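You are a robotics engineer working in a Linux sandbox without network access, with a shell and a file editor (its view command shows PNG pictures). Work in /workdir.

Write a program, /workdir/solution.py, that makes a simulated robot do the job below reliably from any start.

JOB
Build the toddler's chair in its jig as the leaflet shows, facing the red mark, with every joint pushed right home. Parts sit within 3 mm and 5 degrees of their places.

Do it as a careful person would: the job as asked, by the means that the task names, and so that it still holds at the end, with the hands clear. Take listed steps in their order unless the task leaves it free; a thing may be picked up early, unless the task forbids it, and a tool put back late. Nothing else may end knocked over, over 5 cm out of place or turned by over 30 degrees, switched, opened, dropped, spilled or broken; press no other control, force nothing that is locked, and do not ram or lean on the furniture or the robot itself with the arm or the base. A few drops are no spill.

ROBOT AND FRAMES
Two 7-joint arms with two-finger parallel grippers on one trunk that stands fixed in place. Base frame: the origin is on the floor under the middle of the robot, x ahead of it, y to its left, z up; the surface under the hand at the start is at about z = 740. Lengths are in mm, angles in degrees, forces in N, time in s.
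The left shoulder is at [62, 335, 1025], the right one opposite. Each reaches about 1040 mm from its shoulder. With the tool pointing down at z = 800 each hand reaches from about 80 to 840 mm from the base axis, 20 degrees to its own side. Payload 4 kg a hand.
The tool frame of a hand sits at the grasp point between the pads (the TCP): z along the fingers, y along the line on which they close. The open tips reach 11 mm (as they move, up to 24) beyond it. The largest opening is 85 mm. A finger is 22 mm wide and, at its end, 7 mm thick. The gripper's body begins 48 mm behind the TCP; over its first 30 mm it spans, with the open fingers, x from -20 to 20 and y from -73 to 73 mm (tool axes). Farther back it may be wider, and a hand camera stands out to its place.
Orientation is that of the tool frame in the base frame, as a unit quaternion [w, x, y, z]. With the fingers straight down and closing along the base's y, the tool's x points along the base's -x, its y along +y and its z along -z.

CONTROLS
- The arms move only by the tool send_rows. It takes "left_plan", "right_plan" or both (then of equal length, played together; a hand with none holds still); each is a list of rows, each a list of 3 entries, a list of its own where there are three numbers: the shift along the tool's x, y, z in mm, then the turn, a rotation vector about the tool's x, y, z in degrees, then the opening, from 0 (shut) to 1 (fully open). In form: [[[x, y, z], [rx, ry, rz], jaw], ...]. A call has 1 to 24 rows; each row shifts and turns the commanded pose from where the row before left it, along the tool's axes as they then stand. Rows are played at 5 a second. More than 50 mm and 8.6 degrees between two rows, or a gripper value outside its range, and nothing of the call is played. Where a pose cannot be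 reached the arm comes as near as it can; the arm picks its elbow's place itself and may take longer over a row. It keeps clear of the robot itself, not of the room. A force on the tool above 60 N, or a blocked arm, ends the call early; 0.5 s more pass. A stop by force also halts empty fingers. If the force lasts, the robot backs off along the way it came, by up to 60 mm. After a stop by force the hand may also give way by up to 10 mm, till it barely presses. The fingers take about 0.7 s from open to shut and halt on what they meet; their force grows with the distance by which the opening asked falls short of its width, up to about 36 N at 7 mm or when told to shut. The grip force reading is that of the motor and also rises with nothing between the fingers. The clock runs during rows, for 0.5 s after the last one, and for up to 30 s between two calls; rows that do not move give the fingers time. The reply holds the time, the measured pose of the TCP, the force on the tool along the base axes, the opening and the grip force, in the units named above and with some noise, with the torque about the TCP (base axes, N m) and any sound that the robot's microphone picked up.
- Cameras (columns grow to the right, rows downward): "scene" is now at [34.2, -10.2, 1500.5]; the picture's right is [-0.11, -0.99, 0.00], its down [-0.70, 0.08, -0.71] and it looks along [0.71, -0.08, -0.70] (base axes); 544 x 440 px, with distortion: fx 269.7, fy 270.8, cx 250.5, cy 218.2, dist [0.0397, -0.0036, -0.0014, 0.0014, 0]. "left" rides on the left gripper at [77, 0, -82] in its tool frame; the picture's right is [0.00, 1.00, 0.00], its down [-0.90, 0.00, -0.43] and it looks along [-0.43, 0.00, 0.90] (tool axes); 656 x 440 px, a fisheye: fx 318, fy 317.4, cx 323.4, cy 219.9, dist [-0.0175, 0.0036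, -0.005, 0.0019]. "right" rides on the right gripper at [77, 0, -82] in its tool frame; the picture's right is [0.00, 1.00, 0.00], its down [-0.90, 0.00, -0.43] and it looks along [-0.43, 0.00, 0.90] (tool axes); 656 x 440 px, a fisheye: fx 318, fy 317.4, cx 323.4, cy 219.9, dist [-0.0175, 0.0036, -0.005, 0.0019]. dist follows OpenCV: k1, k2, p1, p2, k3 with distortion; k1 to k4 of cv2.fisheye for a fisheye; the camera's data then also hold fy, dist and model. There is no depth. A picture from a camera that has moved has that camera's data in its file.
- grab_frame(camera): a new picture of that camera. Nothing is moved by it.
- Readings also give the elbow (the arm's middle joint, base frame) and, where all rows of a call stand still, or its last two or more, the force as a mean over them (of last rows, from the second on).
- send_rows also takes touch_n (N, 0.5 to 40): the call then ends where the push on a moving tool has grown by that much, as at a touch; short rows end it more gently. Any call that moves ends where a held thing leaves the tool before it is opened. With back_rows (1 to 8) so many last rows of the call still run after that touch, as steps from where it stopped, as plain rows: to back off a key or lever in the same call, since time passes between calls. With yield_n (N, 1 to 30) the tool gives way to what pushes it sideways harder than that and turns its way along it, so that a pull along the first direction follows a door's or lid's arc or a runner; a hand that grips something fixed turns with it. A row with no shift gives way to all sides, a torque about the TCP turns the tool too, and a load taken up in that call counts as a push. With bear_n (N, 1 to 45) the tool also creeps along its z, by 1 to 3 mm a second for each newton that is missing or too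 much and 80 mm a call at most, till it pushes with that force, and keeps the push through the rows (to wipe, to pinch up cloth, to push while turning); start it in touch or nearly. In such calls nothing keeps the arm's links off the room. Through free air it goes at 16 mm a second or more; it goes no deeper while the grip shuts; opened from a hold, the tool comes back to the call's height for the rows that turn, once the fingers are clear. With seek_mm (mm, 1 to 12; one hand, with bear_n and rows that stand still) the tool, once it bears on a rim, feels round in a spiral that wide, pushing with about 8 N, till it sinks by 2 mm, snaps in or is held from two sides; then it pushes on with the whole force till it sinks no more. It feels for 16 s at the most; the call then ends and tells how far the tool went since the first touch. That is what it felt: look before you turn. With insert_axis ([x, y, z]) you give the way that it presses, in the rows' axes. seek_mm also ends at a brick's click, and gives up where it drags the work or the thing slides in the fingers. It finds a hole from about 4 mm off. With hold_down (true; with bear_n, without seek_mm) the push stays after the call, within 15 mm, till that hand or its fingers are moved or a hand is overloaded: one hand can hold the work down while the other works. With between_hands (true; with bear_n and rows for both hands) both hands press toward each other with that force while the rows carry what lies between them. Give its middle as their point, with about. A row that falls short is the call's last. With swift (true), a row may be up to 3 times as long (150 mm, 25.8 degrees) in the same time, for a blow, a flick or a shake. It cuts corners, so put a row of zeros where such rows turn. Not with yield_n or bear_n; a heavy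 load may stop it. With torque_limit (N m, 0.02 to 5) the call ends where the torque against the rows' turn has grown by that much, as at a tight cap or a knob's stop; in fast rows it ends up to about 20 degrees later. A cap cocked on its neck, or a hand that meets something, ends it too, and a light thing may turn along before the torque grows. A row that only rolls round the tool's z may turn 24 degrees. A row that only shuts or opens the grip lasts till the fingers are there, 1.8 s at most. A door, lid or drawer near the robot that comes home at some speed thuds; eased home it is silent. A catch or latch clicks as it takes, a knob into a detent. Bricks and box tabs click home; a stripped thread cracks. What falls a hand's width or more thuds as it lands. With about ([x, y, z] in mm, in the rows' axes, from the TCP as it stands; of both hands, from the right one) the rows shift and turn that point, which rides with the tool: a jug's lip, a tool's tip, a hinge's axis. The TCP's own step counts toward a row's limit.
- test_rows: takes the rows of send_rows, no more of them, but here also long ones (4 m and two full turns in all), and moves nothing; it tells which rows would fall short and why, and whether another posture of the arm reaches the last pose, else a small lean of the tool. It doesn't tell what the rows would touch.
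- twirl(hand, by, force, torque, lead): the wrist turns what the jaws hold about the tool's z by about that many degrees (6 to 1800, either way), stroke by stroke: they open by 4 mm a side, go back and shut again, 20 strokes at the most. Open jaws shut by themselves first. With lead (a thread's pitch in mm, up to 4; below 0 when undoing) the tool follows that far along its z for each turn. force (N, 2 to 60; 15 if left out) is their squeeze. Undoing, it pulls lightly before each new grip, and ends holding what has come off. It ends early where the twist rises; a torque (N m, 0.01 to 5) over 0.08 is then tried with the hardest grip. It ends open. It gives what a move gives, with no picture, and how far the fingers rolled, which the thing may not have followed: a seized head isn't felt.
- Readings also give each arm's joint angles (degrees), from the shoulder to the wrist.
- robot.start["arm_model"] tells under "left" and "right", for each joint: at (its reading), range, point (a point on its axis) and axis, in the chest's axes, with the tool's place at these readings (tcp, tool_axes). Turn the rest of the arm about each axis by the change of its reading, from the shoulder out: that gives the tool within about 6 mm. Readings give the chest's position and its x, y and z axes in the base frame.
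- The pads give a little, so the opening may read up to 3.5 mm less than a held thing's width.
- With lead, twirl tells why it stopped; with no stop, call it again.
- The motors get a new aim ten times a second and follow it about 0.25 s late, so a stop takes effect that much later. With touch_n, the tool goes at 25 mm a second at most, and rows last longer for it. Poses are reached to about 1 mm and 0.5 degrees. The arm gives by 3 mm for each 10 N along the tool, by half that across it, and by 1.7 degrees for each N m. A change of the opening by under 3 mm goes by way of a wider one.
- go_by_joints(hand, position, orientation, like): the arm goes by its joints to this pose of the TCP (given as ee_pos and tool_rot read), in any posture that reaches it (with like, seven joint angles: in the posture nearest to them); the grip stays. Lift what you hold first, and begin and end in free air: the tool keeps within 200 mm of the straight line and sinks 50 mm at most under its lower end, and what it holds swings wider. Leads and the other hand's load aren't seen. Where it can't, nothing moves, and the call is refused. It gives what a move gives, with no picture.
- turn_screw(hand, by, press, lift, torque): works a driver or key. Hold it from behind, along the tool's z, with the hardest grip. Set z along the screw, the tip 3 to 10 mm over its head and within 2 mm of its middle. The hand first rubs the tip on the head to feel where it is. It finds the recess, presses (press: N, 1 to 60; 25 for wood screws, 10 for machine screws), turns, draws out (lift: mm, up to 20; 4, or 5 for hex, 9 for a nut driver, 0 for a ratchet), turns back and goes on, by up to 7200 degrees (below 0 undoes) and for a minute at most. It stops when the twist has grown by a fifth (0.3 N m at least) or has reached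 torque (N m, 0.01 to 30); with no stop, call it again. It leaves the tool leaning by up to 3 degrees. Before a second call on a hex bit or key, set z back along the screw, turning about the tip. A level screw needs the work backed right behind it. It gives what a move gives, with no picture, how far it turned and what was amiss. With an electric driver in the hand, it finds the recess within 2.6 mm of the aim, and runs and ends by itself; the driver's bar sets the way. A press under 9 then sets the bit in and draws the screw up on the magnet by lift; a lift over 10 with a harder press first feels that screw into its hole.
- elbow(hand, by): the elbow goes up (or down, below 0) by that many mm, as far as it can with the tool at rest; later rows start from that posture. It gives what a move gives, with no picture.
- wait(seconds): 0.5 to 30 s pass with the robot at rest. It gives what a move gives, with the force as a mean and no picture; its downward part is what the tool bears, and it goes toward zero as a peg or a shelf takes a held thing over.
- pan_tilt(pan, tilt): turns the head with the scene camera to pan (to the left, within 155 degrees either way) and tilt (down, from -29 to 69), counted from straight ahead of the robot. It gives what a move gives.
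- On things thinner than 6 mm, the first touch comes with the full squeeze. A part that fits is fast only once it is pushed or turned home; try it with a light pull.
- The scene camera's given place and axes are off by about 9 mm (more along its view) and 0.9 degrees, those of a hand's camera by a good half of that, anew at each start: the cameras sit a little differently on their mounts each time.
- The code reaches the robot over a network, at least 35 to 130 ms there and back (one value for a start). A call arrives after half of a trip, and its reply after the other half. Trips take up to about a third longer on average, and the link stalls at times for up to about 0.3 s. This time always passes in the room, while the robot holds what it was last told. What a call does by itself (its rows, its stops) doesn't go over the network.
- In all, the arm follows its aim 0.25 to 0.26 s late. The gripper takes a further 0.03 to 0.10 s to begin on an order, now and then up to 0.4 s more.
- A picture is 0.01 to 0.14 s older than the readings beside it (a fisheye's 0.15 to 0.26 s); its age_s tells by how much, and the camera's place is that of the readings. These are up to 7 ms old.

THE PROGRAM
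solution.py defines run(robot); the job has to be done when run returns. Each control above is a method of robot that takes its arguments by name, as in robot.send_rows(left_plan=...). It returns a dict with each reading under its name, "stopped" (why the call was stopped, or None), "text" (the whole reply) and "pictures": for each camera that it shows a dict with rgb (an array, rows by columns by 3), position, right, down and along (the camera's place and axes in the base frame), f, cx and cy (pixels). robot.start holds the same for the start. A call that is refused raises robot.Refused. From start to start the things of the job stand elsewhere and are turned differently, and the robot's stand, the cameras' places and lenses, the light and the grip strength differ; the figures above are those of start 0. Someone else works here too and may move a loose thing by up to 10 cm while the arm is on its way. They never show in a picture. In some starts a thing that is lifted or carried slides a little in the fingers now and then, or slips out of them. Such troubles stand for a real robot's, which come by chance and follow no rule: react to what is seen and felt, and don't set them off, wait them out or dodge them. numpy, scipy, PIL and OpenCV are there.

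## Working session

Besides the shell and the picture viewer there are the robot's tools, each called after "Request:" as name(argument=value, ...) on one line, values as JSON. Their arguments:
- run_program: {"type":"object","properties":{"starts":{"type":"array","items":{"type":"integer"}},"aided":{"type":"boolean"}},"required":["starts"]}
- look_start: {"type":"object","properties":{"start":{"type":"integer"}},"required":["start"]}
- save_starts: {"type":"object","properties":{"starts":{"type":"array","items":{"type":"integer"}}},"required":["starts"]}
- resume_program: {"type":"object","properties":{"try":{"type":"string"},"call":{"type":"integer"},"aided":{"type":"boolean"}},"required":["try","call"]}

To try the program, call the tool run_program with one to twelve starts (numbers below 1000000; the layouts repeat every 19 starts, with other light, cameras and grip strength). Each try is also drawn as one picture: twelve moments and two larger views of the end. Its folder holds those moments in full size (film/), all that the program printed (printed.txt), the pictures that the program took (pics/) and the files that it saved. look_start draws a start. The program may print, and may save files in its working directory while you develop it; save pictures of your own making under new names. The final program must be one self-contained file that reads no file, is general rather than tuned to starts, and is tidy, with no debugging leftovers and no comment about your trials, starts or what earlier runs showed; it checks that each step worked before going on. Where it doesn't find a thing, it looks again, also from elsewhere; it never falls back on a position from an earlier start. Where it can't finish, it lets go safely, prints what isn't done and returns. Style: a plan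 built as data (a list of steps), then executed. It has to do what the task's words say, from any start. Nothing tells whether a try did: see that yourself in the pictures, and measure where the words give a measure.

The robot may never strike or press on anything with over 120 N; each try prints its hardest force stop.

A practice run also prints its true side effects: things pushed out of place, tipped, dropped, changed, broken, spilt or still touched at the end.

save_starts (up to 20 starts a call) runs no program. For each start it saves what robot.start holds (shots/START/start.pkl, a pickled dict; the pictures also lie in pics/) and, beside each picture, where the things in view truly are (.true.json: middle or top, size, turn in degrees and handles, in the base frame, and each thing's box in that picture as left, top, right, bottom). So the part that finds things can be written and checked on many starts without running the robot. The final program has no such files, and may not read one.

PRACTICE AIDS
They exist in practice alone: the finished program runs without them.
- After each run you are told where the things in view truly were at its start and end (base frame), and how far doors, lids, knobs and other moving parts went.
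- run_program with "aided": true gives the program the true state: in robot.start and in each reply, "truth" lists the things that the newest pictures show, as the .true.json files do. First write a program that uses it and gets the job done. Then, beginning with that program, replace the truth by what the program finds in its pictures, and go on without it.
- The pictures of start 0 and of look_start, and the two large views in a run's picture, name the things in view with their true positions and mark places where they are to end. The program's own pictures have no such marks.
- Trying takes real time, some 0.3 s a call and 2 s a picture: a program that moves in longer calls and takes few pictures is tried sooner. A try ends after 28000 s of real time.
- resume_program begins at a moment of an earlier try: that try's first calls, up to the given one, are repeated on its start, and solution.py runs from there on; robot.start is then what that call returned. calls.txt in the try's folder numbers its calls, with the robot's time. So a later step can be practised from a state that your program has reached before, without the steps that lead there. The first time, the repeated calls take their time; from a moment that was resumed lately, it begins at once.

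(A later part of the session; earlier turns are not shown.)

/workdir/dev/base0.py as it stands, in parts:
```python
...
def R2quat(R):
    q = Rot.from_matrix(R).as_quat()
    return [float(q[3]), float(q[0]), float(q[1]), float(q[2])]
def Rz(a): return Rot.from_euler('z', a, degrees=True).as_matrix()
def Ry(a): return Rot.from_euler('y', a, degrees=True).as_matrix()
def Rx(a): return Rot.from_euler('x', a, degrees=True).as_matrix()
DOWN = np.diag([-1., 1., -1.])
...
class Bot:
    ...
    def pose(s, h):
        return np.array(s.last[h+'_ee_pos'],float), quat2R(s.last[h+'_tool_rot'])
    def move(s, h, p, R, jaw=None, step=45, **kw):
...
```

View /workdir/runs/002_start0/film.png

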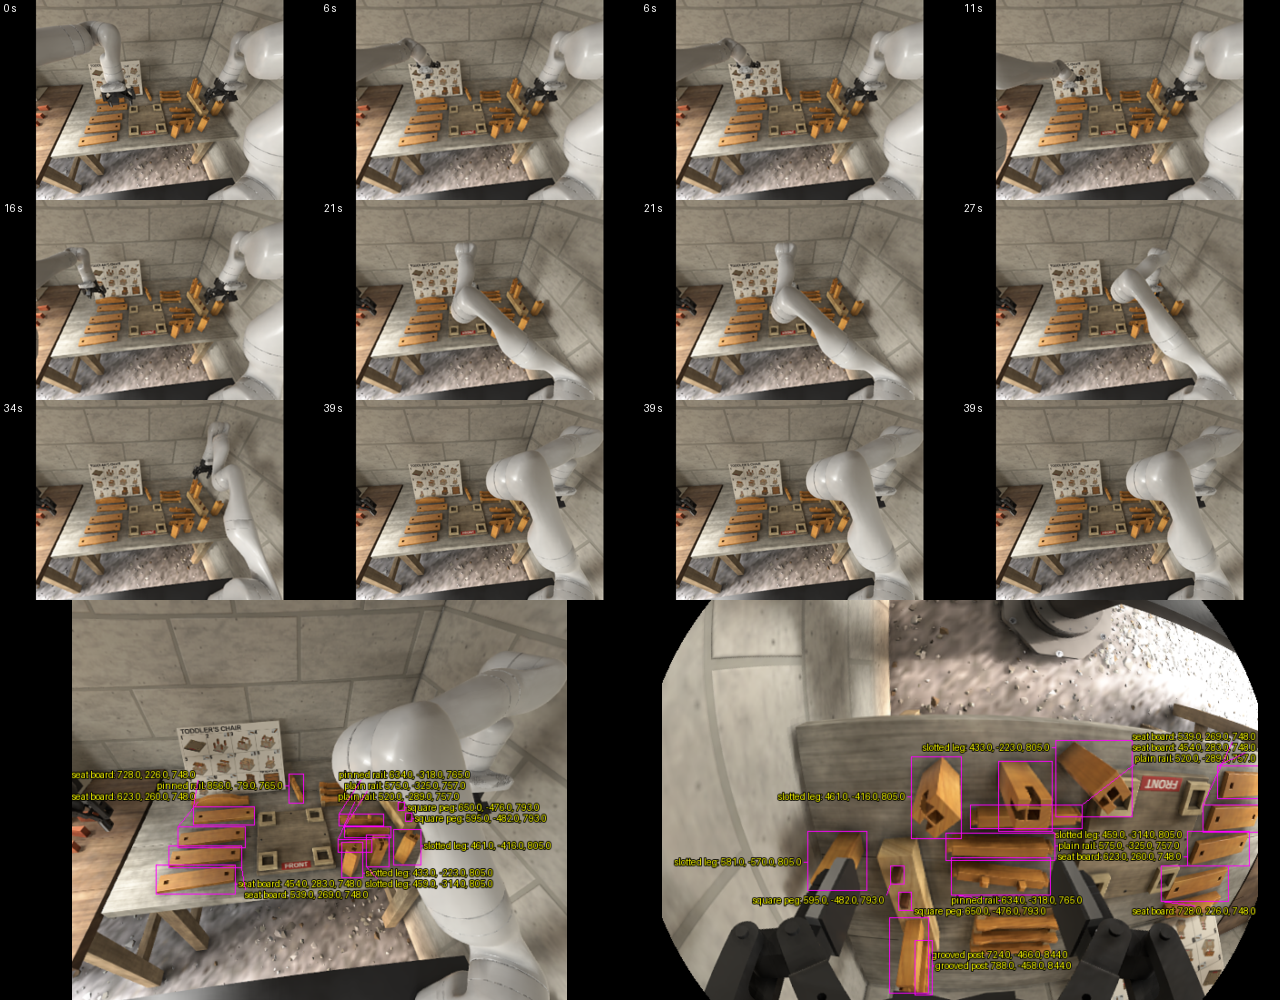

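```bash
cd /workdir; python3 -c "
from PIL import Image
d='runs/002_start0/pics/'
W=Image.new('RGB',(656*2,440*3))
for i,n in enumerate(['002','004','007','009','011','016']):
    W.paste(Image.open(d+n+'_left.png').rotate(180),(656*(i%2),440*(i//2)))
W.save('tmp/a.png')
"; cat runs/002_start0/printed.txt | tail -5
```

```text
left joints allow a turn about the tool's z of: [60.0, -360.0]
chest position: [-0.2, 0.0, 1024.8]
chest axes: [[1.0, 0.0, 0.0], [0.0, 1.0, -0.0001], [0.0, 0.0001, 1.0]]
head pan, tilt: [-6.4, 44.6]
dict_keys(['stopped', 'text', 'time_s', 'left_ee_pos', 'left_tool_rot', 'left_ft_force', 'left_torque', 'left_opening', 'left_gripper_force', 'left_joint angles', 'left_elbow', 'right_ee_pos', 'right_tool_rot', 'right_ft_force', 'right_torque', 'right_opening', 'right_gripper_force', 'right_joint angles', 'right_elbow', "left joints allow a turn about the tool's z of", 'chest position', 'chest axes', 'head pan, tilt', 'truth', 'pictures']) dict_keys([])
```

View /workdir/tmp/a.png

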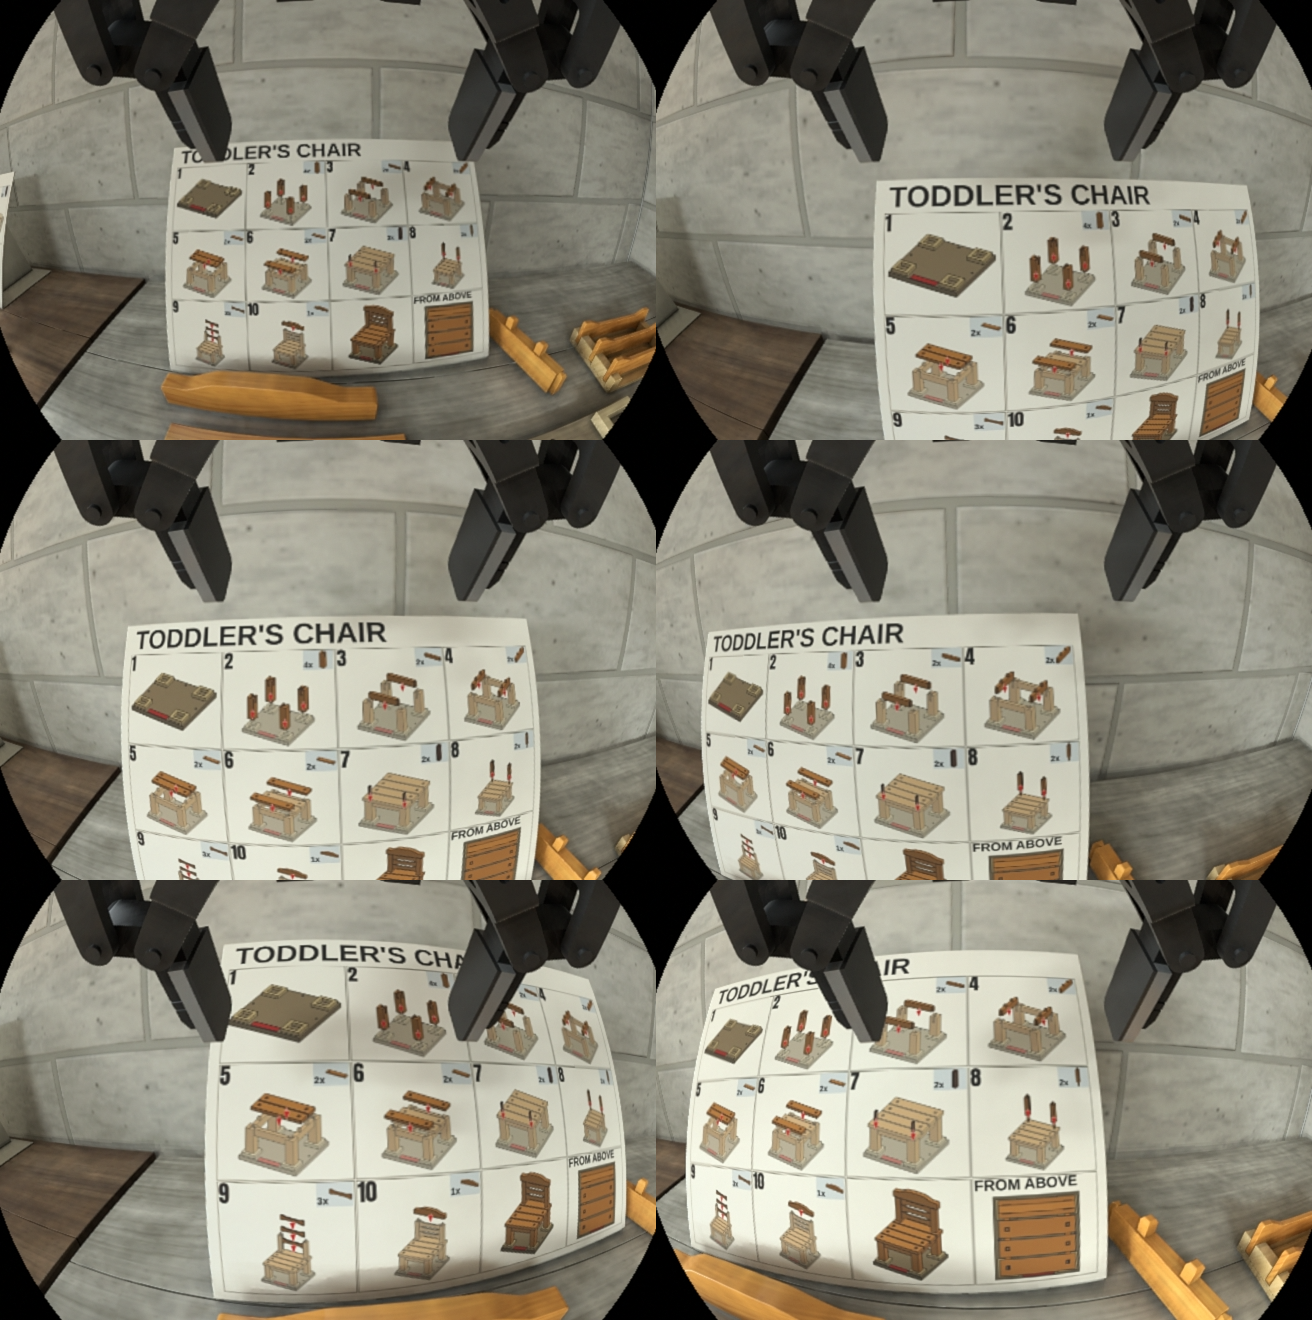

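```bash
cd /workdir; python3 -c "
from PIL import Image
d='runs/002_start0/pics/'
W=Image.new('RGB',(656*2,440*3))
for i,n in enumerate(['023','025','028','030','032','035']):
    W.paste(Image.open(d+n+'_right.png').rotate(180),(656*(i%2),440*(i//2)))
W.save('tmp/a.png')
"
```

```text
(no output)
```

View /workdir/tmp/a.png

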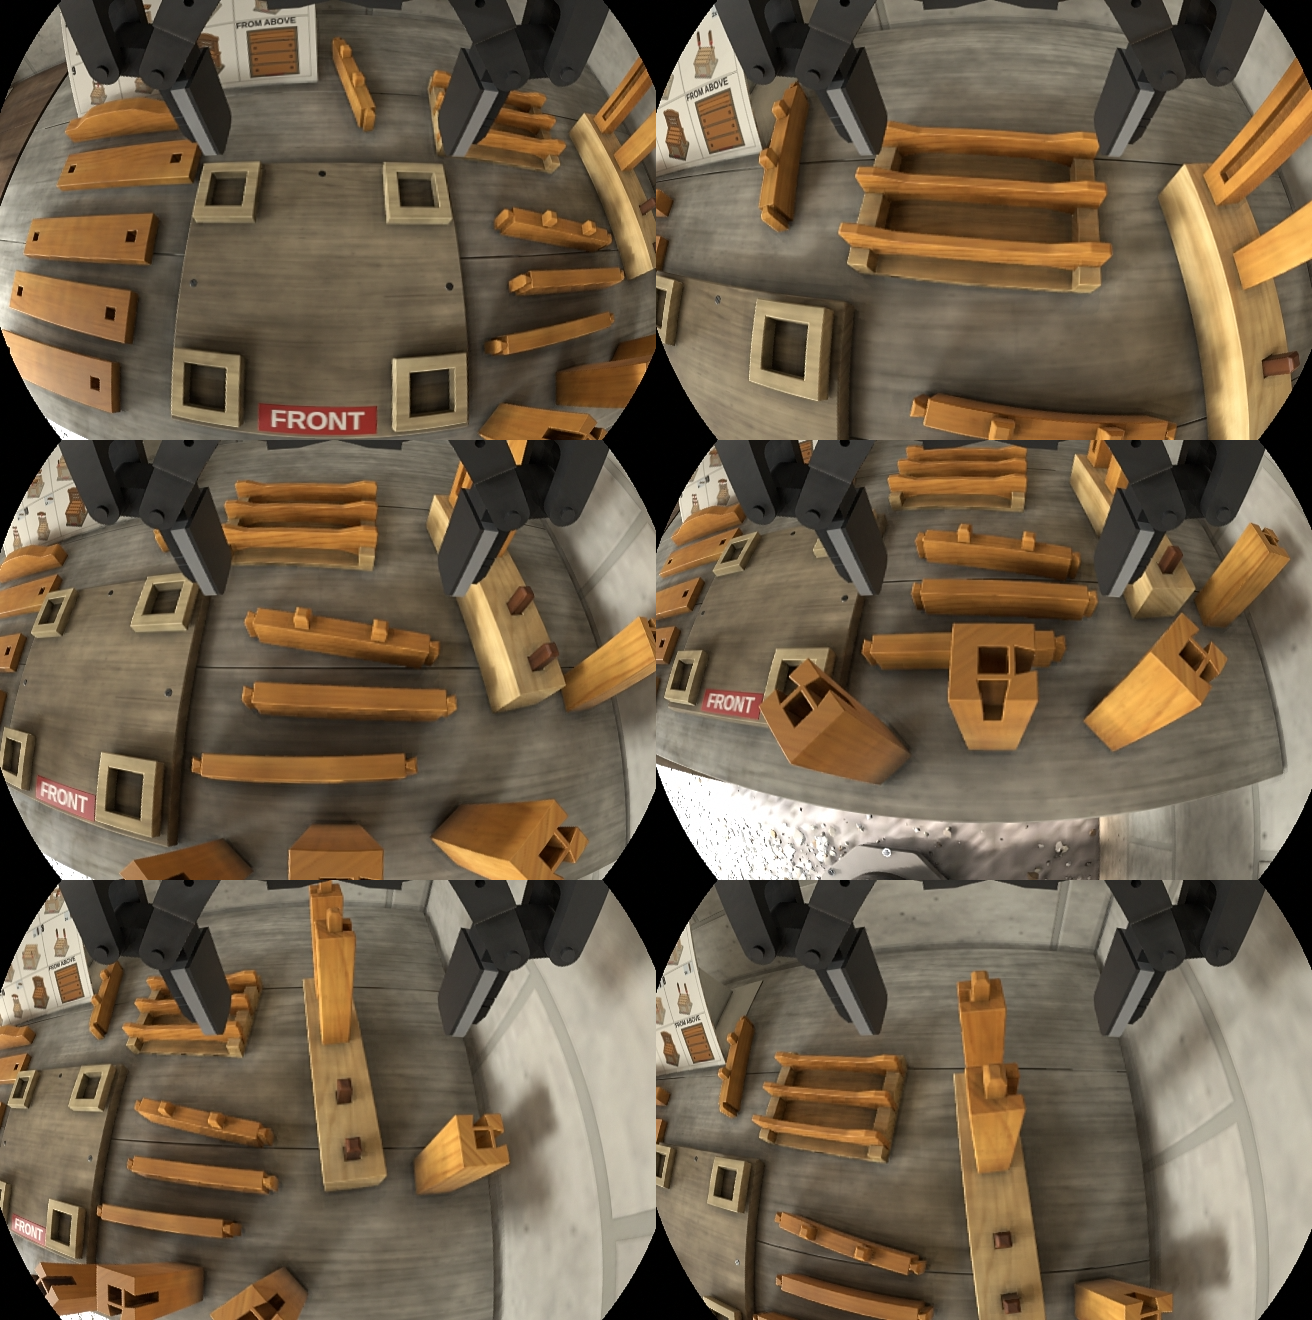

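```bash
cd /workdir; python3 -c "
import pickle
for s in range(6):
    st=pickle.load(open(f'shots/{s}/start.pkl','rb'))
    print([(p['f'],p['fy'],p['cx'],p['cy'],p['dist'].tolist()) for c,p in st['pictures'].items() if c!='scene'], st['left_joint angles'], st['right_joint angles'], st['left_tool_rot'], st['right_tool_rot'])
"
cat > dev/plot_layouts.py <<'EOF'
import json,glob,numpy as np,cv2
W=np.full((4*400,5*330*1+0,3),255,np.uint8)
W=np.full((5*300,4*480,3),255,np.uint8)
for s in range(20):
    seen={}
    for f in glob.glob(f'shots/{s}/pics/*.true.json'):
        for t in json.load(open(f))['things']: seen[(t['name'],tuple(t['centre']))]=t
    ox,oy=480*(s%4),300*(s//4)
    def px(p): return (int(ox+240-p[1]*0.36),int(oy+290-(p[0]-300)*0.36))
    cv2.rectangle(W,(ox,oy),(ox+479,oy+299),(0,0,0),1); cv2.putText(W,str(s),(ox+4,oy+16),0,0.6,(0,0,0),1)
    for sh in (335,-335):
        pts=np.array([px((62+730*np.cos(a),sh+730*np.sin(a))) for a in np.linspace(-1,1,60) if abs(sh+730*np.sin(a))<650])
        cv2.polylines(W,[pts],False,(180,180,180),1)
    for t in seen.values():
        a=np.radians(t['yaw']);R=np.array([[np.cos(a),-np.sin(a)],[np.sin(a),np.cos(a)]])
        P=np.array([[1,1],[1,-1],[-1,-1],[-1,1]])*np.array(t['size'][:2])/2@R.T+t['centre'][:2]
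        col={'sl':(0,0,255),'pl':(0,160,0),'pi':(255,0,0),'se':(0,150,255),'sq':(0,0,0),'gr':(200,0,200)}[t['name'][:2]]
        cv2.fillPoly(W,[np.array([px(p) for p in P])],col)
cv2.imwrite('tmp/a.png',W)
EOF
python3 dev/plot_layouts.py
```

```text
[(318.0, 317.4, 323.4, 219.9, [-0.0175, 0.0036, -0.005, 0.0019]), (318.0, 317.4, 323.4, 219.9, [-0.0175, 0.0036, -0.005, 0.0019])] [17.9, 22.7, -21.9, 75.6, 8.3, 83.3, 140.9] [25.7, 20.9, 54.2, 94.2, -17.6, 74.0, -148.3] [0.0, 0.0, 1.0, 0.0] [0.0, 0.0, 1.0, 0.001]
[(318.0, 317.4, 323.4, 219.9, [-0.0175, 0.0036, -0.005, 0.0019]), (318.0, 317.4, 323.4, 219.9, [-0.0175, 0.0036, -0.005, 0.0019])] [9.5, 35.3, -31.5, 68.8, 17.8, 80.6, 140.9] [34.2, 29.5, 67.7, 85.0, -27.3, 83.6, -146.2] [0.0, 0.0, 1.0, 0.0] [0.001, 0.0, 1.0, 0.0]
[(318.0, 317.4, 323.4, 219.9, [-0.0175, 0.0036, -0.005, 0.0019]), (318.0, 317.4, 323.4, 219.9, [-0.0175, 0.0036, -0.005, 0.0019])] [8.7, 34.6, -32.2, 67.8, 17.8, 82.3, 141.4] [-44.1, 33.3, -76.7, 84.8, 32.4, 87.1, 148.0] [0.0, 0.0, 1.0, 0.0] [0.001, 0.0, 1.0, 0.0]
[(318.0, 317.4, 323.4, 219.9, [-0.0175, 0.0036, -0.005, 0.0019]), (318.0, 317.4, 323.4, 219.9, [-0.0175, 0.0036, -0.005, 0.0019])] [13.7, 24.8, -28.1, 81.5, 11.7, 76.6, 137.7] [29.8, 25.7, 54.1, 88.5, -21.2, 76.6, -153.5] [0.0, 0.0, 1.0, 0.0] [0.001, 0.0, 1.0, 0.0]
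[(318.0, 317.4, 323.4, 219.9, [-0.0175, 0.0036, -0.005, 0.0019]), (318.0, 317.4, 323.4, 219.9, [-0.0175, 0.0036, -0.005, 0.0019])] [16.1, 22.7, -22.9, 80.1, 8.8, 78.9, 140.9] [39.0, 28.8, 68.4, 86.3, -26.8, 83.0, -149.8] [0.001, 0.0, 1.0, -0.001] [0.001, 0.0, 1.0, 0.0]
[(318.0, 317.4, 323.4, 219.9, [-0.0175, 0.0036, -0.005, 0.0019]), (318.0, 317.4, 323.4, 219.9, [-0.0175, 0.0036, -0.005, 0.0019])] [-0.5, 15.4, -32.4, 84.6, 8.2, 82.4, 147.9] [-34.3, 20.6, -73.5, 89.6, 19.8, 84.6, 140.0] [0.0, 0.0, 1.0, 0.0] [0.0, 0.0, 1.0, 0.0]
```

View /workdir/tmp/a.png

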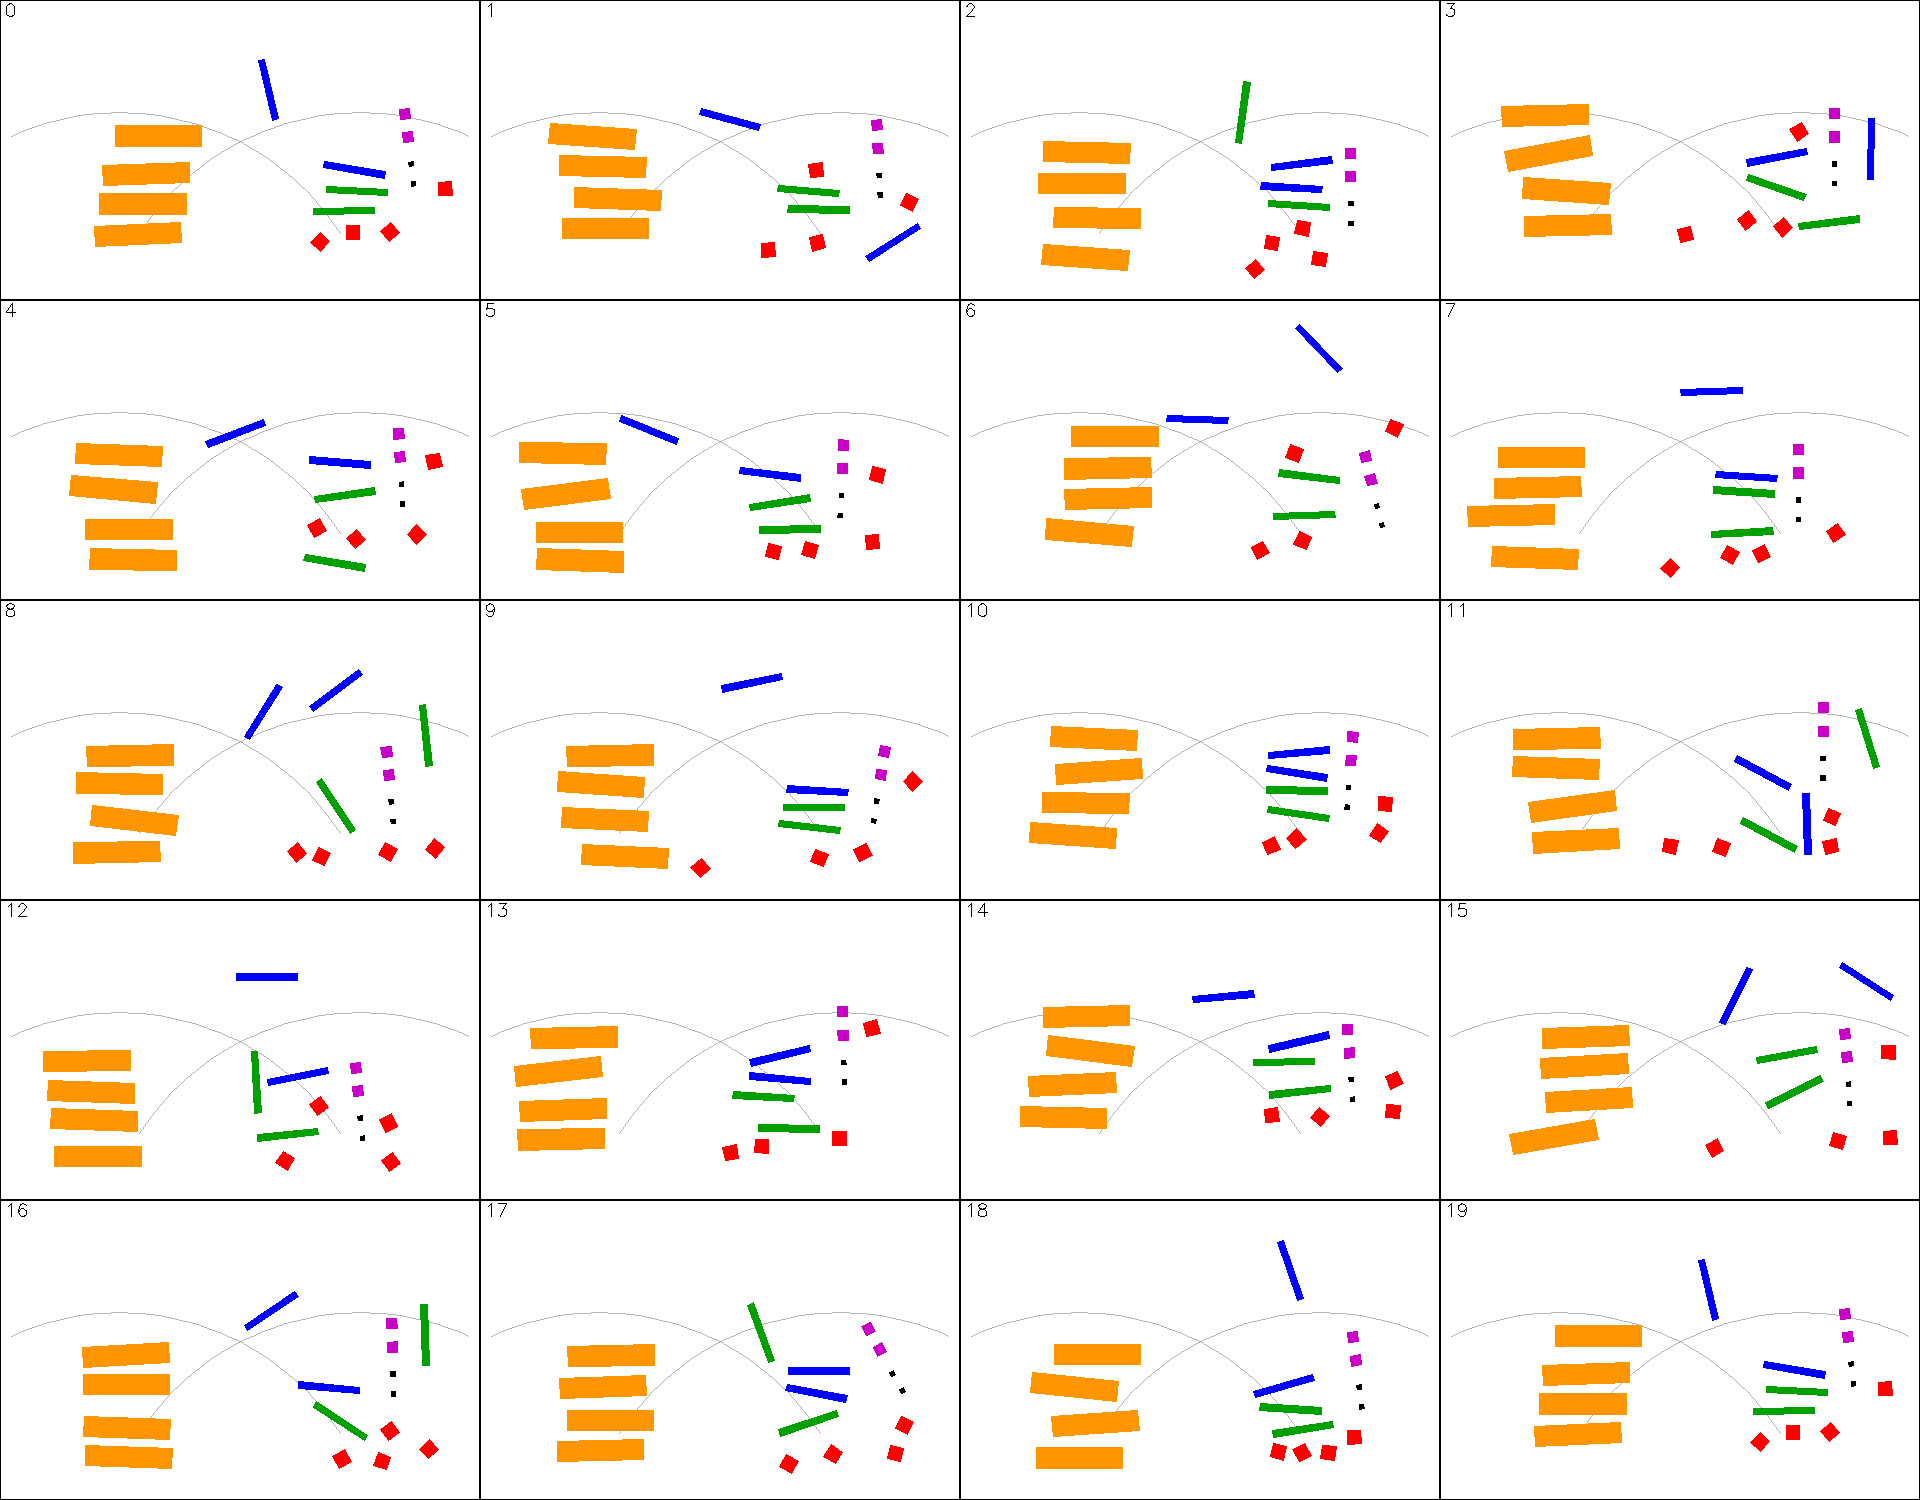

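```bash
cd /workdir; cat >> dev/base0.py <<'EOF'
CAM_T=np.array([77,0,-82.])
def lookat(target, dist, yaw, tilt, side=0):
    """camera axis through target; tilt: angle of optical axis from vertical (25.5 = tool upright)"""
    R=Rz(yaw)@Rx(side)@Ry(-(tilt-25.47))@DOWN
    a=R@np.array([-0.43,0,0.9028])
    return np.array(target,float)-a*dist-R@CAM_T, R
class Rec:
    def __init__(s, robot): s._r=robot; s.log=[('start',{},robot.start)]; s.start=robot.start; s.Refused=robot.Refused
    def __getattr__(s,n):
        def f(**kw):
            r=getattr(s._r,n)(**kw); s.log.append((n,kw,r)); return r
        return f
    def save(s): pickle.dump(s.log,open('log.pkl','wb'))
EOF
cat dev/base0.py > solution.py; cat >> solution.py <<'EOF'
def run(robot):
    robot=Rec(robot)
    try: go(robot)
    finally: robot.save()
def go(robot):
    b=Bot(robot)
    def snap(h):
        robot.wait(seconds=0.8)
        b.last=robot.grab_frame(camera=h)
    h='left'
    print('p0',b.last['left_ee_pos'])
    r=robot.send_rows(left_plan=[[[0,45,0],[0,0,0],1]]*4); print(r['time_s'],r['left_ee_pos'])
    r=robot.send_rows(left_plan=[[[0,45,0],[0,0,0],1]]*4); print(r['time_s'],r['left_ee_pos'])
    for i in range(3):
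        r=robot.wait(seconds=0.5); print(r['time_s'],r['left_ee_pos'],r['left_tool_rot'])
    for i in range(3):
        r=robot.send_rows(left_plan=[[[0,0.3,0],[0,0,0],1]]); print(r['time_s'],r['left_ee_pos'],r['left_tool_rot'])
    b.last=r
    r=robot.test_rows(left_plan=[[[-200,0,0],[0,0,0],1]]*3); print({k:v for k,v in r.items()})
    h='right'
    def jgo(h,p,R,like=None):
        kw={} if like is None else {'like':like}
        try:
            b.last=robot.go_by_joints(hand=h,position=[float(x) for x in p],orientation=R2quat(R),**kw)
            print('jgo',b.last['time_s'],np.round(p,1),b.last[h+'_ee_pos'],b.last[h+'_joint angles'],b.last['stopped'])
        except robot.Refused as e: print('refused',e)
    def mv(h,p,R):
        b.move(h,p,R); snap(h); p1,R1=b.pose(h)
        print('mv',b.last['time_s'],np.round(p,1),np.round(p1-p,1),np.round(np.degrees(Rot.from_matrix(R.T@R1).as_rotvec()),2),b.last[h+'_joint angles'])
    J=[605,-50,760]
    for a in [(300,-10,25),(300,-60,20),(300,-120,15),(300,-170,0),(260,-200,10),(300,-260,20),(300,-310,45)]:
        mv(h,*lookat(J,*a))
    for a in [(150,-260,25),(150,-180,20),(150,-90,25)]:
        mv(h,*lookat([512,-140,765],a[0]+70,*a[1:]))
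    b.move(h,[500,-250,1000],Rz(-90)@DOWN)
    L=[459,-314,870]
    for a in [(135,-90,0),(135,-180,0),(150,-180,25),(150,-270,35),(150,-330,40)]:
        mv(h,*lookat(L,*a))
    b.move(h,[600,-250,1000],Rz(-270)@DOWN)
    for T,a in [([634,-260,775],(170,-180,5)),([634,-300,775],(200,-90,25)),([800,-280,775],(200,-90,25)),([800,-280,775],(180,-20,25)),([800,-280,775],(200,-20,55)),([856,-79,775],(200,-20,45))]:
        mv(h,*lookat(T,*a))
    b.move(h,[600,-250,1050],Rz(-90)@DOWN)
    for T,a in [([724,-466,900],(200,-90,50)),([724,-466,943],(150,-90,10)),([724,-466,943],(150,-20,25))]:
        mv(h,*lookat(T,*a))
    b.move(h,[500,-350,1100],Rz(-90)@DOWN)
    jgo(h,[350,-400,1100],Rz(180)@DOWN,[0,10,0,90,0,80,0])
    h='left'
    jgo(h,[500,200,1050],Rz(180)@DOWN,[0,10,0,90,0,80,0])
    for a in [(300,180,0),(300,100,15),(300,30,25),(300,-10,45)]:
        mv(h,*lookat(J,*a))
    for T,a in [([623,260,756],(200,10,10)),([810,260,770],(200,10,30)),([810,260,770],(220,10,60)),([810,260,770],(200,80,25))]:
        mv(h,*lookat(T,*a))
    b.move(h,[400,400,1100],Rz(90)@DOWN)
    snap('scene')
EOF
```

```text
(no output)
```

Request:
run_program(starts=[0], aided=true)

```text
start 0: the program crashed; ended at 16 s after 12 calls; force stops 0; side effects: none; picture: runs/003_start0/film.png
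truly, at the start (base frame, mm): slotted leg middle [433.0, -223.0, 805.0], turned -44.0 degrees; slotted leg middle [459.0, -314.0, 805.0], turned 180.0 degrees; slotted leg middle [461.0, -416.0, 805.0], turned -139.0 degrees; slotted leg middle [581.0, -570.0, 805.0], turned -89.0 degrees; plain rail middle [520.0, -289.0, 757.0], turned 91.0 degrees; plain rail middle [575.0, -325.0, 757.0], turned -93.0 degrees; pinned rail middle [856.0, -79.0, 765.0], turned 13.0 degrees; pinned rail middle [634.0, -318.0, 765.0], turned -100.0 degrees; seat board middle [454.0, 283.0, 748.0], turned -87.0 degrees; seat board middle [539.0, 269.0, 748.0], turned -90.0 degrees; seat board middle [623.0, 260.0, 748.0], turned -88.0 degrees; seat board middle [728.0, 226.0, 748.0], turned -90.0 degrees; square peg middle [595.0, -482.0, 793.0], turned -83.0 degrees; square peg middle [650.0, -476.0, 793.0], turned -83.0 degrees; grooved post middle [724.0, -466.0, 844.0], turned -83.0 degrees; grooved post middle [788.0, -458.0, 844.0], turned 97.0 degrees
truly, at the end (base frame, mm): slotted leg middle [433.0, -223.0, 805.0], turned -44.0 degrees; slotted leg middle [459.0, -314.0, 805.0], turned 180.0 degrees; slotted leg middle [461.0, -416.0, 805.0], turned -139.0 degrees; slotted leg middle [581.0, -570.0, 805.0], turned -89.0 degrees; plain rail middle [520.0, -289.0, 757.0], turned 91.0 degrees; plain rail middle [575.0, -325.0, 757.0], turned -93.0 degrees; pinned rail middle [856.0, -79.0, 765.0], turned 13.0 degrees; pinned rail middle [634.0, -318.0, 765.0], turned -100.0 degrees; seat board middle [454.0, 283.0, 748.0], turned -87.0 degrees; seat board middle [539.0, 269.0, 748.0], turned -90.0 degrees; seat board middle [623.0, 260.0, 748.0], turned -88.0 degrees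; seat board middle [728.0, 226.0, 748.0], turned -90.0 degrees; square peg middle [595.0, -482.0, 793.0], turned -83.0 degrees; square peg middle [650.0, -476.0, 793.0], turned -83.0 degrees; grooved post middle [724.0, -466.0, 844.0], turned -83.0 degrees; grooved post middle [788.0, -458.0, 844.0], turned 97.0 degrees
0.0], 'yaw': -89.0, 'tilt': 0, 'foot_top_z': [740.0, 870.0]}, {'name': 'plain rail', 'centre': [520.0, -289.0, 757.0], 'size': [170.0, 18.0, 34.0], 'yaw': 91.0, 'tilt': 0, 'foot_top_z': [740.0, 774.0]}, {'name': 'plain rail', 'centre': [575.0, -325.0, 757.0], 'size': [170.0, 18.0, 34.0], 'yaw': -93.0, 'tilt': 0, 'foot_top_z': [740.0, 774.0]}, {'name': 'pinned rail', 'centre': [856.0, -79.0, 765.0], 'size': [170.0, 18.0, 50.0], 'yaw': 13.0, 'tilt': 0, 'foot_top_z': [740.0, 790.0]}, {'name': 'pinned rail', 'centre': [634.0, -318.0, 765.0], 'size': [170.0, 18.0, 50.0], 'yaw': -100.0, 'tilt': 0, 'foot_top_z': [740.0, 790.0]}, {'name': 'seat board', 'centre': [454.0, 283.0, 748.0], 'size': [240.0, 56.0, 16.0], 'yaw': -87.0, 'tilt': 0, 'foot_top_z': [740.0, 756.0]}, {'name': 'seat board', 'centre': [539.0, 269.0, 748.0], 'size': [240.0, 56.0, 16.0], 'yaw': -90.0, 'tilt': 0, 'foot_top_z': [740.0, 756.0]}, {'name': 'seat board', 'centre': [623.0, 260.0, 748.0], 'size': [240.0, 56.0, 16.0], 'yaw': -88.0, 'tilt': 0, 'foot_top_z': [740.0, 756.0]}, {'name': 'seat board', 'centre': [728.0, 226.0, 748.0], 'size': [240.0, 56.0, 16.0], 'yaw': -90.0, 'tilt': 0, 'foot_top_z': [740.0, 756.0]}, {'name': 'square peg', 'centre': [595.0, -482.0, 793.0], 'size': [12.0, 12.0, 54.0], 'yaw': -83.0, 'tilt': 0, 'foot_top_z': [766.0, 820.0]}, {'name': 'square peg', 'centre': [650.0, -476.0, 793.0], 'size': [12.0, 12.0, 54.0], 'yaw': -83.0, 'tilt': 0, 'foot_top_z': [766.0, 820.0]}, {'name':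 'grooved post', 'centre': [724.0, -466.0, 844.0], 'size': [28.0, 28.0, 197.0], 'yaw': -83.0, 'tilt': 0, 'foot_top_z': [746.0, 943.0]}, {'name': 'grooved post', 'centre': [788.0, -458.0, 844.0], 'size': [28.0, 28.0, 197.0], 'yaw': 97.0, 'tilt': 0, 'foot_top_z': [746.0, 943.0]}], 'pictures': {}}
Traceback (most recent call last):
  File "solution.py", line 59, in run
    try: go(robot)
         ~~^^^^^^^
  File "solution.py", line 88, in go
    mv(h,*lookat(J,*a))
    ~~^^^^^^^^^^^^^^^^^
  File "solution.py", line 84, in mv
    b.move(h,p,R); snap(h); p1,R1=b.pose(h)
                                  ~~~~~~^^^
  File "solution.py", line 30, in pose
    return np.array(s.last[h+'_ee_pos'],float), quat2R(s.last[h+'_tool_rot'])
                    ~~~~~~^^^^^^^^^^^^^
KeyError: 'right_ee_pos'
```

```bash
cd /workdir; cut -c1-900 runs/003_start0/printed.txt | head -12; python3 -c "
import pickle
L=pickle.load(open('runs/003_start0/log.pkl','rb'))
print(L[-1][2].keys(), L[-1][2]['text'])"; sed -i 's/^        robot.wait(seconds=0.8)/        b.last=robot.wait(seconds=0.8)/; s/^        b.last=robot.grab_frame(camera=h)/        robot.grab_frame(camera=h)/; s/print({k:v for k,v in r.items()})/print(r["text"])/' solution.py
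```

```text
p0 [452.0, 84.1, 1068.5]
2.2 [453.4, 259.0, 1068.3]
4.0 [454.8, 442.6, 1071.9]
5.2 [454.8, 442.3, 1071.4] [0.0, 0.0, 1.0, 0.0]
6.3 [454.8, 442.3, 1071.4] [0.0, 0.0, 1.0, 0.0]
7.5 [454.8, 442.3, 1071.4] [0.0, 0.0, 1.0, 0.0]
8.3 [454.7, 442.4, 1070.6] [0.001, 0.0, 1.0, 0.0]
9.9 [453.8, 443.4, 1070.5] [0.0, 0.0, 1.0, 0.0]
10.8 [453.9, 444.0, 1069.5] [0.0, 0.0, 1.0, 0.0]
{'stopped': None, 'text': 'left hand would fall short: row 2, 3 (row 2: joint 6, 7 at its end (1 is at the shoulder); short by 172.0 mm and 0.0 degrees; no clear posture reaches the last pose from here)', 'left hand would fall short': 'row 2, 3 (row 2: joint 6, 7 at its end (1 is at the shoulder); short by 172.0 mm and 0.0 degrees; no clear posture reaches the last pose from here)', 'truth': [{'name': 'slotted leg', 'centre': [433.0, -223.0, 805.0], 'size': [38.0, 38.0, 130.0], 'yaw': -44.0, 'tilt': 0, 'foot_top_z': [740.0, 870.0]}, {'name': 'slotted leg', 'centre': [459.0, -314.0, 805.0], 'size': [38.0, 38.0, 130.0], 'yaw': 180.0, 'tilt': 0, 'foot_top_z': [740.0, 870.0]}, {'name': 'slotted leg', 'centre': [461.0, -416.0, 805.0], 'size': [38.0, 38.0, 130.0], 'yaw': -139.0, 'tilt': 0, 'foot_top_z': [740.0, 870.0]}, {'name': 'slotted leg', 'centre': [581.0, -570.0, 805.0], 'size': [38.0, 3
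Traceback (most recent call last):
dict_keys(['stopped', 'text', 'taken', 'truth', 'pictures']) taken
```

Request:
run_program(starts=[0], aided=true)

```text
start 0: the program ran to its end; ended at 172 s after 114 calls; force stops 0; side effects: none; picture: runs/004_start0/film.png
truly, at the start (base frame, mm): slotted leg middle [433.0, -223.0, 805.0], turned -44.0 degrees; slotted leg middle [459.0, -314.0, 805.0], turned 180.0 degrees; slotted leg middle [461.0, -416.0, 805.0], turned -139.0 degrees; slotted leg middle [581.0, -570.0, 805.0], turned -89.0 degrees; plain rail middle [520.0, -289.0, 757.0], turned 91.0 degrees; plain rail middle [575.0, -325.0, 757.0], turned -93.0 degrees; pinned rail middle [856.0, -79.0, 765.0], turned 13.0 degrees; pinned rail middle [634.0, -318.0, 765.0], turned -100.0 degrees; seat board middle [454.0, 283.0, 748.0], turned -87.0 degrees; seat board middle [539.0, 269.0, 748.0], turned -90.0 degrees; seat board middle [623.0, 260.0, 748.0], turned -88.0 degrees; seat board middle [728.0, 226.0, 748.0], turned -90.0 degrees; square peg middle [595.0, -482.0, 793.0], turned -83.0 degrees; square peg middle [650.0, -476.0, 793.0], turned -83.0 degrees; grooved post middle [724.0, -466.0, 844.0], turned -83.0 degrees; grooved post middle [788.0, -458.0, 844.0], turned 97.0 degrees
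truly, at the end (base frame, mm): slotted leg middle [433.0, -223.0, 805.0], turned -44.0 degrees; slotted leg middle [459.0, -314.0, 805.0], turned 180.0 degrees; slotted leg middle [461.0, -416.0, 805.0], turned -139.0 degrees; slotted leg middle [581.0, -570.0, 805.0], turned -89.0 degrees; plain rail middle [520.0, -289.0, 757.0], turned 91.0 degrees; plain rail middle [575.0, -325.0, 757.0], turned -93.0 degrees; pinned rail middle [856.0, -79.0, 765.0], turned 13.0 degrees; pinned rail middle [634.0, -318.0, 765.0], turned -100.0 degrees; seat board middle [454.0, 283.0, 748.0], turned -87.0 degrees; seat board middle [539.0, 269.0, 748.0], turned -90.0 degrees; seat board middle [623.0, 260.0, 748.0], turned -88.0 degrees; seat board middle [728.0, 226.0, 748.0], turned -90.0 degrees; square peg middle [595.0, -482.0, 793.0], turned -83.0 degrees; square peg middle [650.0, -476.0, 793.0], turned -83.0 degrees; grooved post middle [724.0, -466.0, 844.0], turned -83.0 degrees; grooved post middle [788.0, -458.0, 844.0], turned 97.0 degrees
. ] [-0.16 -0.04  0.2 ] [65.4, 17.0, 76.1, 139.9, -64.8, 21.1, 64.8]
mv 63.6 [ 446.1 -314.   923.3] [-1.1 -0.2 -0.7] [ 0.34 -0.13  0.  ] [51.9, 33.8, 74.7, 110.7, -37.0, 64.3, 37.8]
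mv 68.2 [ 459.  -310.5  924.8] [0.4 0.7 0.3] [ 0.23  0.2  -0.18] [46.7, 47.8, 89.3, 107.9, -54.6, 85.3, -32.7]
mv 72.1 [ 457.9 -314.7  924.8] [0.1 0.1 1.4] [-0.05  0.01 -0.14] [52.9, 54.4, 105.0, 120.0, -66.5, 86.5, -78.9]
mv 79.1 [ 605.3 -260.   840.6] [-2.4  2.9  1.2] [ 0.27 -0.08 -0.18] [47.2, 47.9, 61.7, 106.8, -68.5, 42.9, 48.6]
mv 83.8 [ 634.  -291.8  873.6] [ 1.3 -0.8 -1. ] [-0.16 -0.15 -0.  ] [26.5, 50.6, 47.1, 73.7, -37.2, 70.9, 111.7]
mv 87.8 [ 800.  -271.8  873.6] [-22.7  -1.8  -0.6] [-0.32 -0.15 -0.08] [5.3, 76.2, 45.8, 2.3, -45.7, 101.9, 86.5]
mv 91.6 [ 800.2 -280.1  855.5] [-20.9   5.7  12.3] [-0.79 -0.34 50.46] [5.2, 76.8, 56.1, 1.7, -56.1, 101.9, 105.7]
mv 95.7 [ 747.  -260.7  856.3] [ 1.3 -1.4  1. ] [-0.08  0.02  0.27] [36.7, 53.3, 46.8, 81.3, -38.7, 33.7, 175.5]
mv 100.1 [817.1 -64.8 864.9] [-2.7  2.3  1. ] [ 0.04 -0.13 -0.01] [25.9, 77.9, 39.7, 3.4, -25.6, 85.2, 136.8]
mv 106.3 [ 724.  -416.9  985.9] [-1.3  2.1  0.5] [-0.03  0.03 -0.16] [17.3, 61.2, 60.0, 33.5, -26.2, 93.6, 104.4]
mv 109.6 [ 724.  -492.3  991.2] [-0.5 20.8 -0.8] [ -0.07 -11.82  -0.09] [-12.8, 66.8, 44.1, 2.0, -47.4, 112.5, 102.9]
mv 113.2 [ 736.2 -470.4  996.3] [-12.6  -0.3  -5.4] [-2.26  1.74 54.45] [-12.2, 66.7, 54.4, 1.9, -56.8, 112.8, 118.2]
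jgo 122.6 [ 350 -400 1100] [350.3, -400.3, 1099.9] [-1.4, -2.2, 12.0, 98.8, 0.3, 83.4, 13.4] None
jgo 132.9 [ 500  200 1050] [500.2, 200.2, 1050.0] [15.7, 21.0, -0.7, 79.7, 0.1, 79.4, -16.2] None
mv 136.4 [570.7 -50.  952.8] [1.6 1.2 1.3] [ 0.32 -0.06 -0.4 ] [47.9, 36.4, 5.2, 77.9, 19.4, 48.9, -55.2]
mv 140.9 [607.9 -66.6 955.1] [-1.  -0.1 -1. ] [0.04 0.12 0.15] [23.0, 52.9, -27.7, 45.5, 15.3, 77.0, 38.8]
mv 144.9 [561.3 -75.2 949.3] [ 0.3 -0.7 -0.9] [-0.04  0.11 -0.02] [28.2, 56.1, -35.3, 41.0, 28.1, 88.8, 99.6]
mv 148.3 [494.6 -30.5 920.6] [ 0.  -2.5  0. ] [-0.3  -0.08  0.18] [21.5, 37.5, -40.1, 91.2, 47.9, 53.0, 109.6]
mv 152.9 [640.3 263.1 853.4] [0.3 1.1 0.1] [0.1  0.23 0.17] [-8.1, 64.8, -40.5, 45.5, 28.8, 92.5, 150.8]
mv 156.0 [793.5 257.1 867.5] [ 1.3 -0.4  0.7] [-0.05 -0.19 -0.11] [3.2, 74.2, -35.1, 12.4, 35.4, 91.1, 159.7]
mv 160.5 [730.6 246.  856.1] [-0.7  1.5 -2.2] [-0.16  0.05 -0.05] [4.8, 44.2, -13.0, 91.4, 62.7, 24.0, 104.2]
mv 165.8 [808.6 251.9 868.6] [-12.3  -0.3  -1.4] [ 3.44 -4.44 10.4 ] [6.9, 77.2, -22.2, 3.3, 25.5, 95.8, 102.6]
```

```bash
cd /workdir; cat > dev/mont.py <<'EOF'
import sys,pickle,numpy as np,cv2
def pics(path):
    return [p for n,kw,r in pickle.load(open(path,'rb'))[1:] for c,p in r['pictures'].items()]
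def mont(ims,cols=3,out='tmp/a.png',scale=1,labels=None):
    ims=[cv2.resize(np.ascontiguousarray(i),None,fx=scale,fy=scale,interpolation=cv2.INTER_AREA if scale<1 else cv2.INTER_CUBIC) for i in ims]
    h=max(i.shape[0] for i in ims);w=max(i.shape[1] for i in ims)
    W=np.zeros((h*((len(ims)+cols-1)//cols),w*cols,3),np.uint8)
    for k,i in enumerate(ims):
        if i.ndim==2: i=np.dstack([i]*3)
        y,x=h*(k//cols),w*(k%cols); W[y:y+i.shape[0],x:x+i.shape[1]]=i
        cv2.putText(W,str(labels[k] if labels is not None else k),(x+3,y+16),0,0.55,(255,255,0),1,cv2.LINE_AA)
    cv2.imwrite(out,W[...,::-1])
EOF
python3 -c "
exec(open('dev/mont.py').read())
P=pics('runs/004_start0/log.pkl'); mont([p['rgb'] for p in P],6,scale=0.45)"; sed -n 1,24p runs/004_start0/printed.txt | cut -c1-200
```

```text
p0 [452.0, 84.1, 1068.5]
2.2 [453.4, 259.0, 1068.3]
4.0 [454.8, 442.6, 1071.9]
5.2 [454.8, 442.3, 1071.4] [0.0, 0.0, 1.0, 0.0]
6.3 [454.8, 442.3, 1071.4] [0.0, 0.0, 1.0, 0.0]
7.5 [454.8, 442.3, 1071.4] [0.0, 0.0, 1.0, 0.0]
8.3 [454.7, 442.4, 1070.6] [0.001, 0.0, 1.0, 0.0]
9.9 [453.8, 443.4, 1070.5] [0.0, 0.0, 1.0, 0.0]
10.8 [453.9, 444.0, 1069.5] [0.0, 0.0, 1.0, 0.0]
left hand would fall short: row 2, 3 (row 2: joint 6, 7 at its end (1 is at the shoulder); short by 172.0 mm and 0.0 degrees; no clear posture reaches the last pose from here)
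mv 15.7 [555.3 -41.2 949.3] [ -4.  -10.7   1.4] [-0.32 -0.21 -0.13] [59.8, 75.7, 114.0, 69.7, -84.2, 117.3, -175.5]
mv 18.1 [588.1 -20.8 952.9] [-36.9 -32.   -2.3] [  2.2   -4.73 -50.1 ] [59.8, 75.7, 114.0, 69.9, -84.1, 117.3, -175.3]
mv 20.5 [613.4 -35.4 955.1] [-62.2 -17.4  -4.5] [  10.09   -6.54 -109.76] [59.8, 75.7, 114.0, 69.9, -84.1, 117.3, -175.3]
mv 22.9 [571.3 -55.9 952.8] [-21.2   3.2  -1.9] [  35.64   -5.69 -156.43] [59.9, 75.7, 114.0, 70.1, -84.0, 117.3, -175.2]
mv 29.5 [598.2 -47.5 916.5] [-0.8 -0.8 -0.6] [-0.05 -0.07  0.57] [68.0, 59.7, 79.5, 76.8, -54.1, 73.0, -15.9]
mv 33.4 [610.9 -83.2 952.9] [ 1.3 -0.3  1.9] [-0.15  0.05 -0.16] [52.6, 62.8, 83.8, 55.5, -58.6, 99.2, -75.1]
mv 37.1 [ 532.9 -135.9  920.6] [ 0.8 -0.9 -1.3] [ 0.17 -0.2  -0.09] [63.9, 55.2, 91.0, 105.7, -76.0, 82.2, -87.5]
mv 40.7 [ 514.9 -156.4  881.8] [-1.7  0.6 -1.3] [-0.12 -0.07 -0.23] [62.7, 58.8, 83.7, 94.3, -58.7, 82.2, -52.2]
mv 45.0 [ 518.4 -140.   882.8] [1.  0.4 0.8] [-0.    0.03  0.  ] [63.9, 48.5, 71.1, 97.4, -50.5, 65.8, 19.6]
mv 49.8 [ 512.  -123.4  881.8] [-0.9 -0.7 -0.2] [-0.08  0.1   0.08] [53.2, 41.0, 48.7, 92.1, -34.4, 62.5, 94.8]
mv 55.2 [ 459.  -348.3  897.9] [ 0.1 -0.5  0.7] [ 0.1  -0.05 -0.06] [9.1, 33.4, 44.3, 106.4, -46.2, 72.7, 147.1]
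mv 60.5 [ 424.7 -314.   897.9] [ 1.1 -1.4  2. ] [-0.16 -0.04  0.2 ] [65.4, 17.0, 76.1, 139.9, -64.8, 21.1, 64.8]
mv 63.6 [ 446.1 -314.   923.3] [-1.1 -0.2 -0.7] [ 0.34 -0.13  0.  ] [51.9, 33.8, 74.7, 110.7, -37.0, 64.3, 37.8]
mv 68.2 [ 459.  -310.5  924.8] [0.4 0.7 0.3] [ 0.23  0.2  -0.18] [46.7, 47.8, 89.3, 107.9, -54.6, 85.3, -32.7]
```

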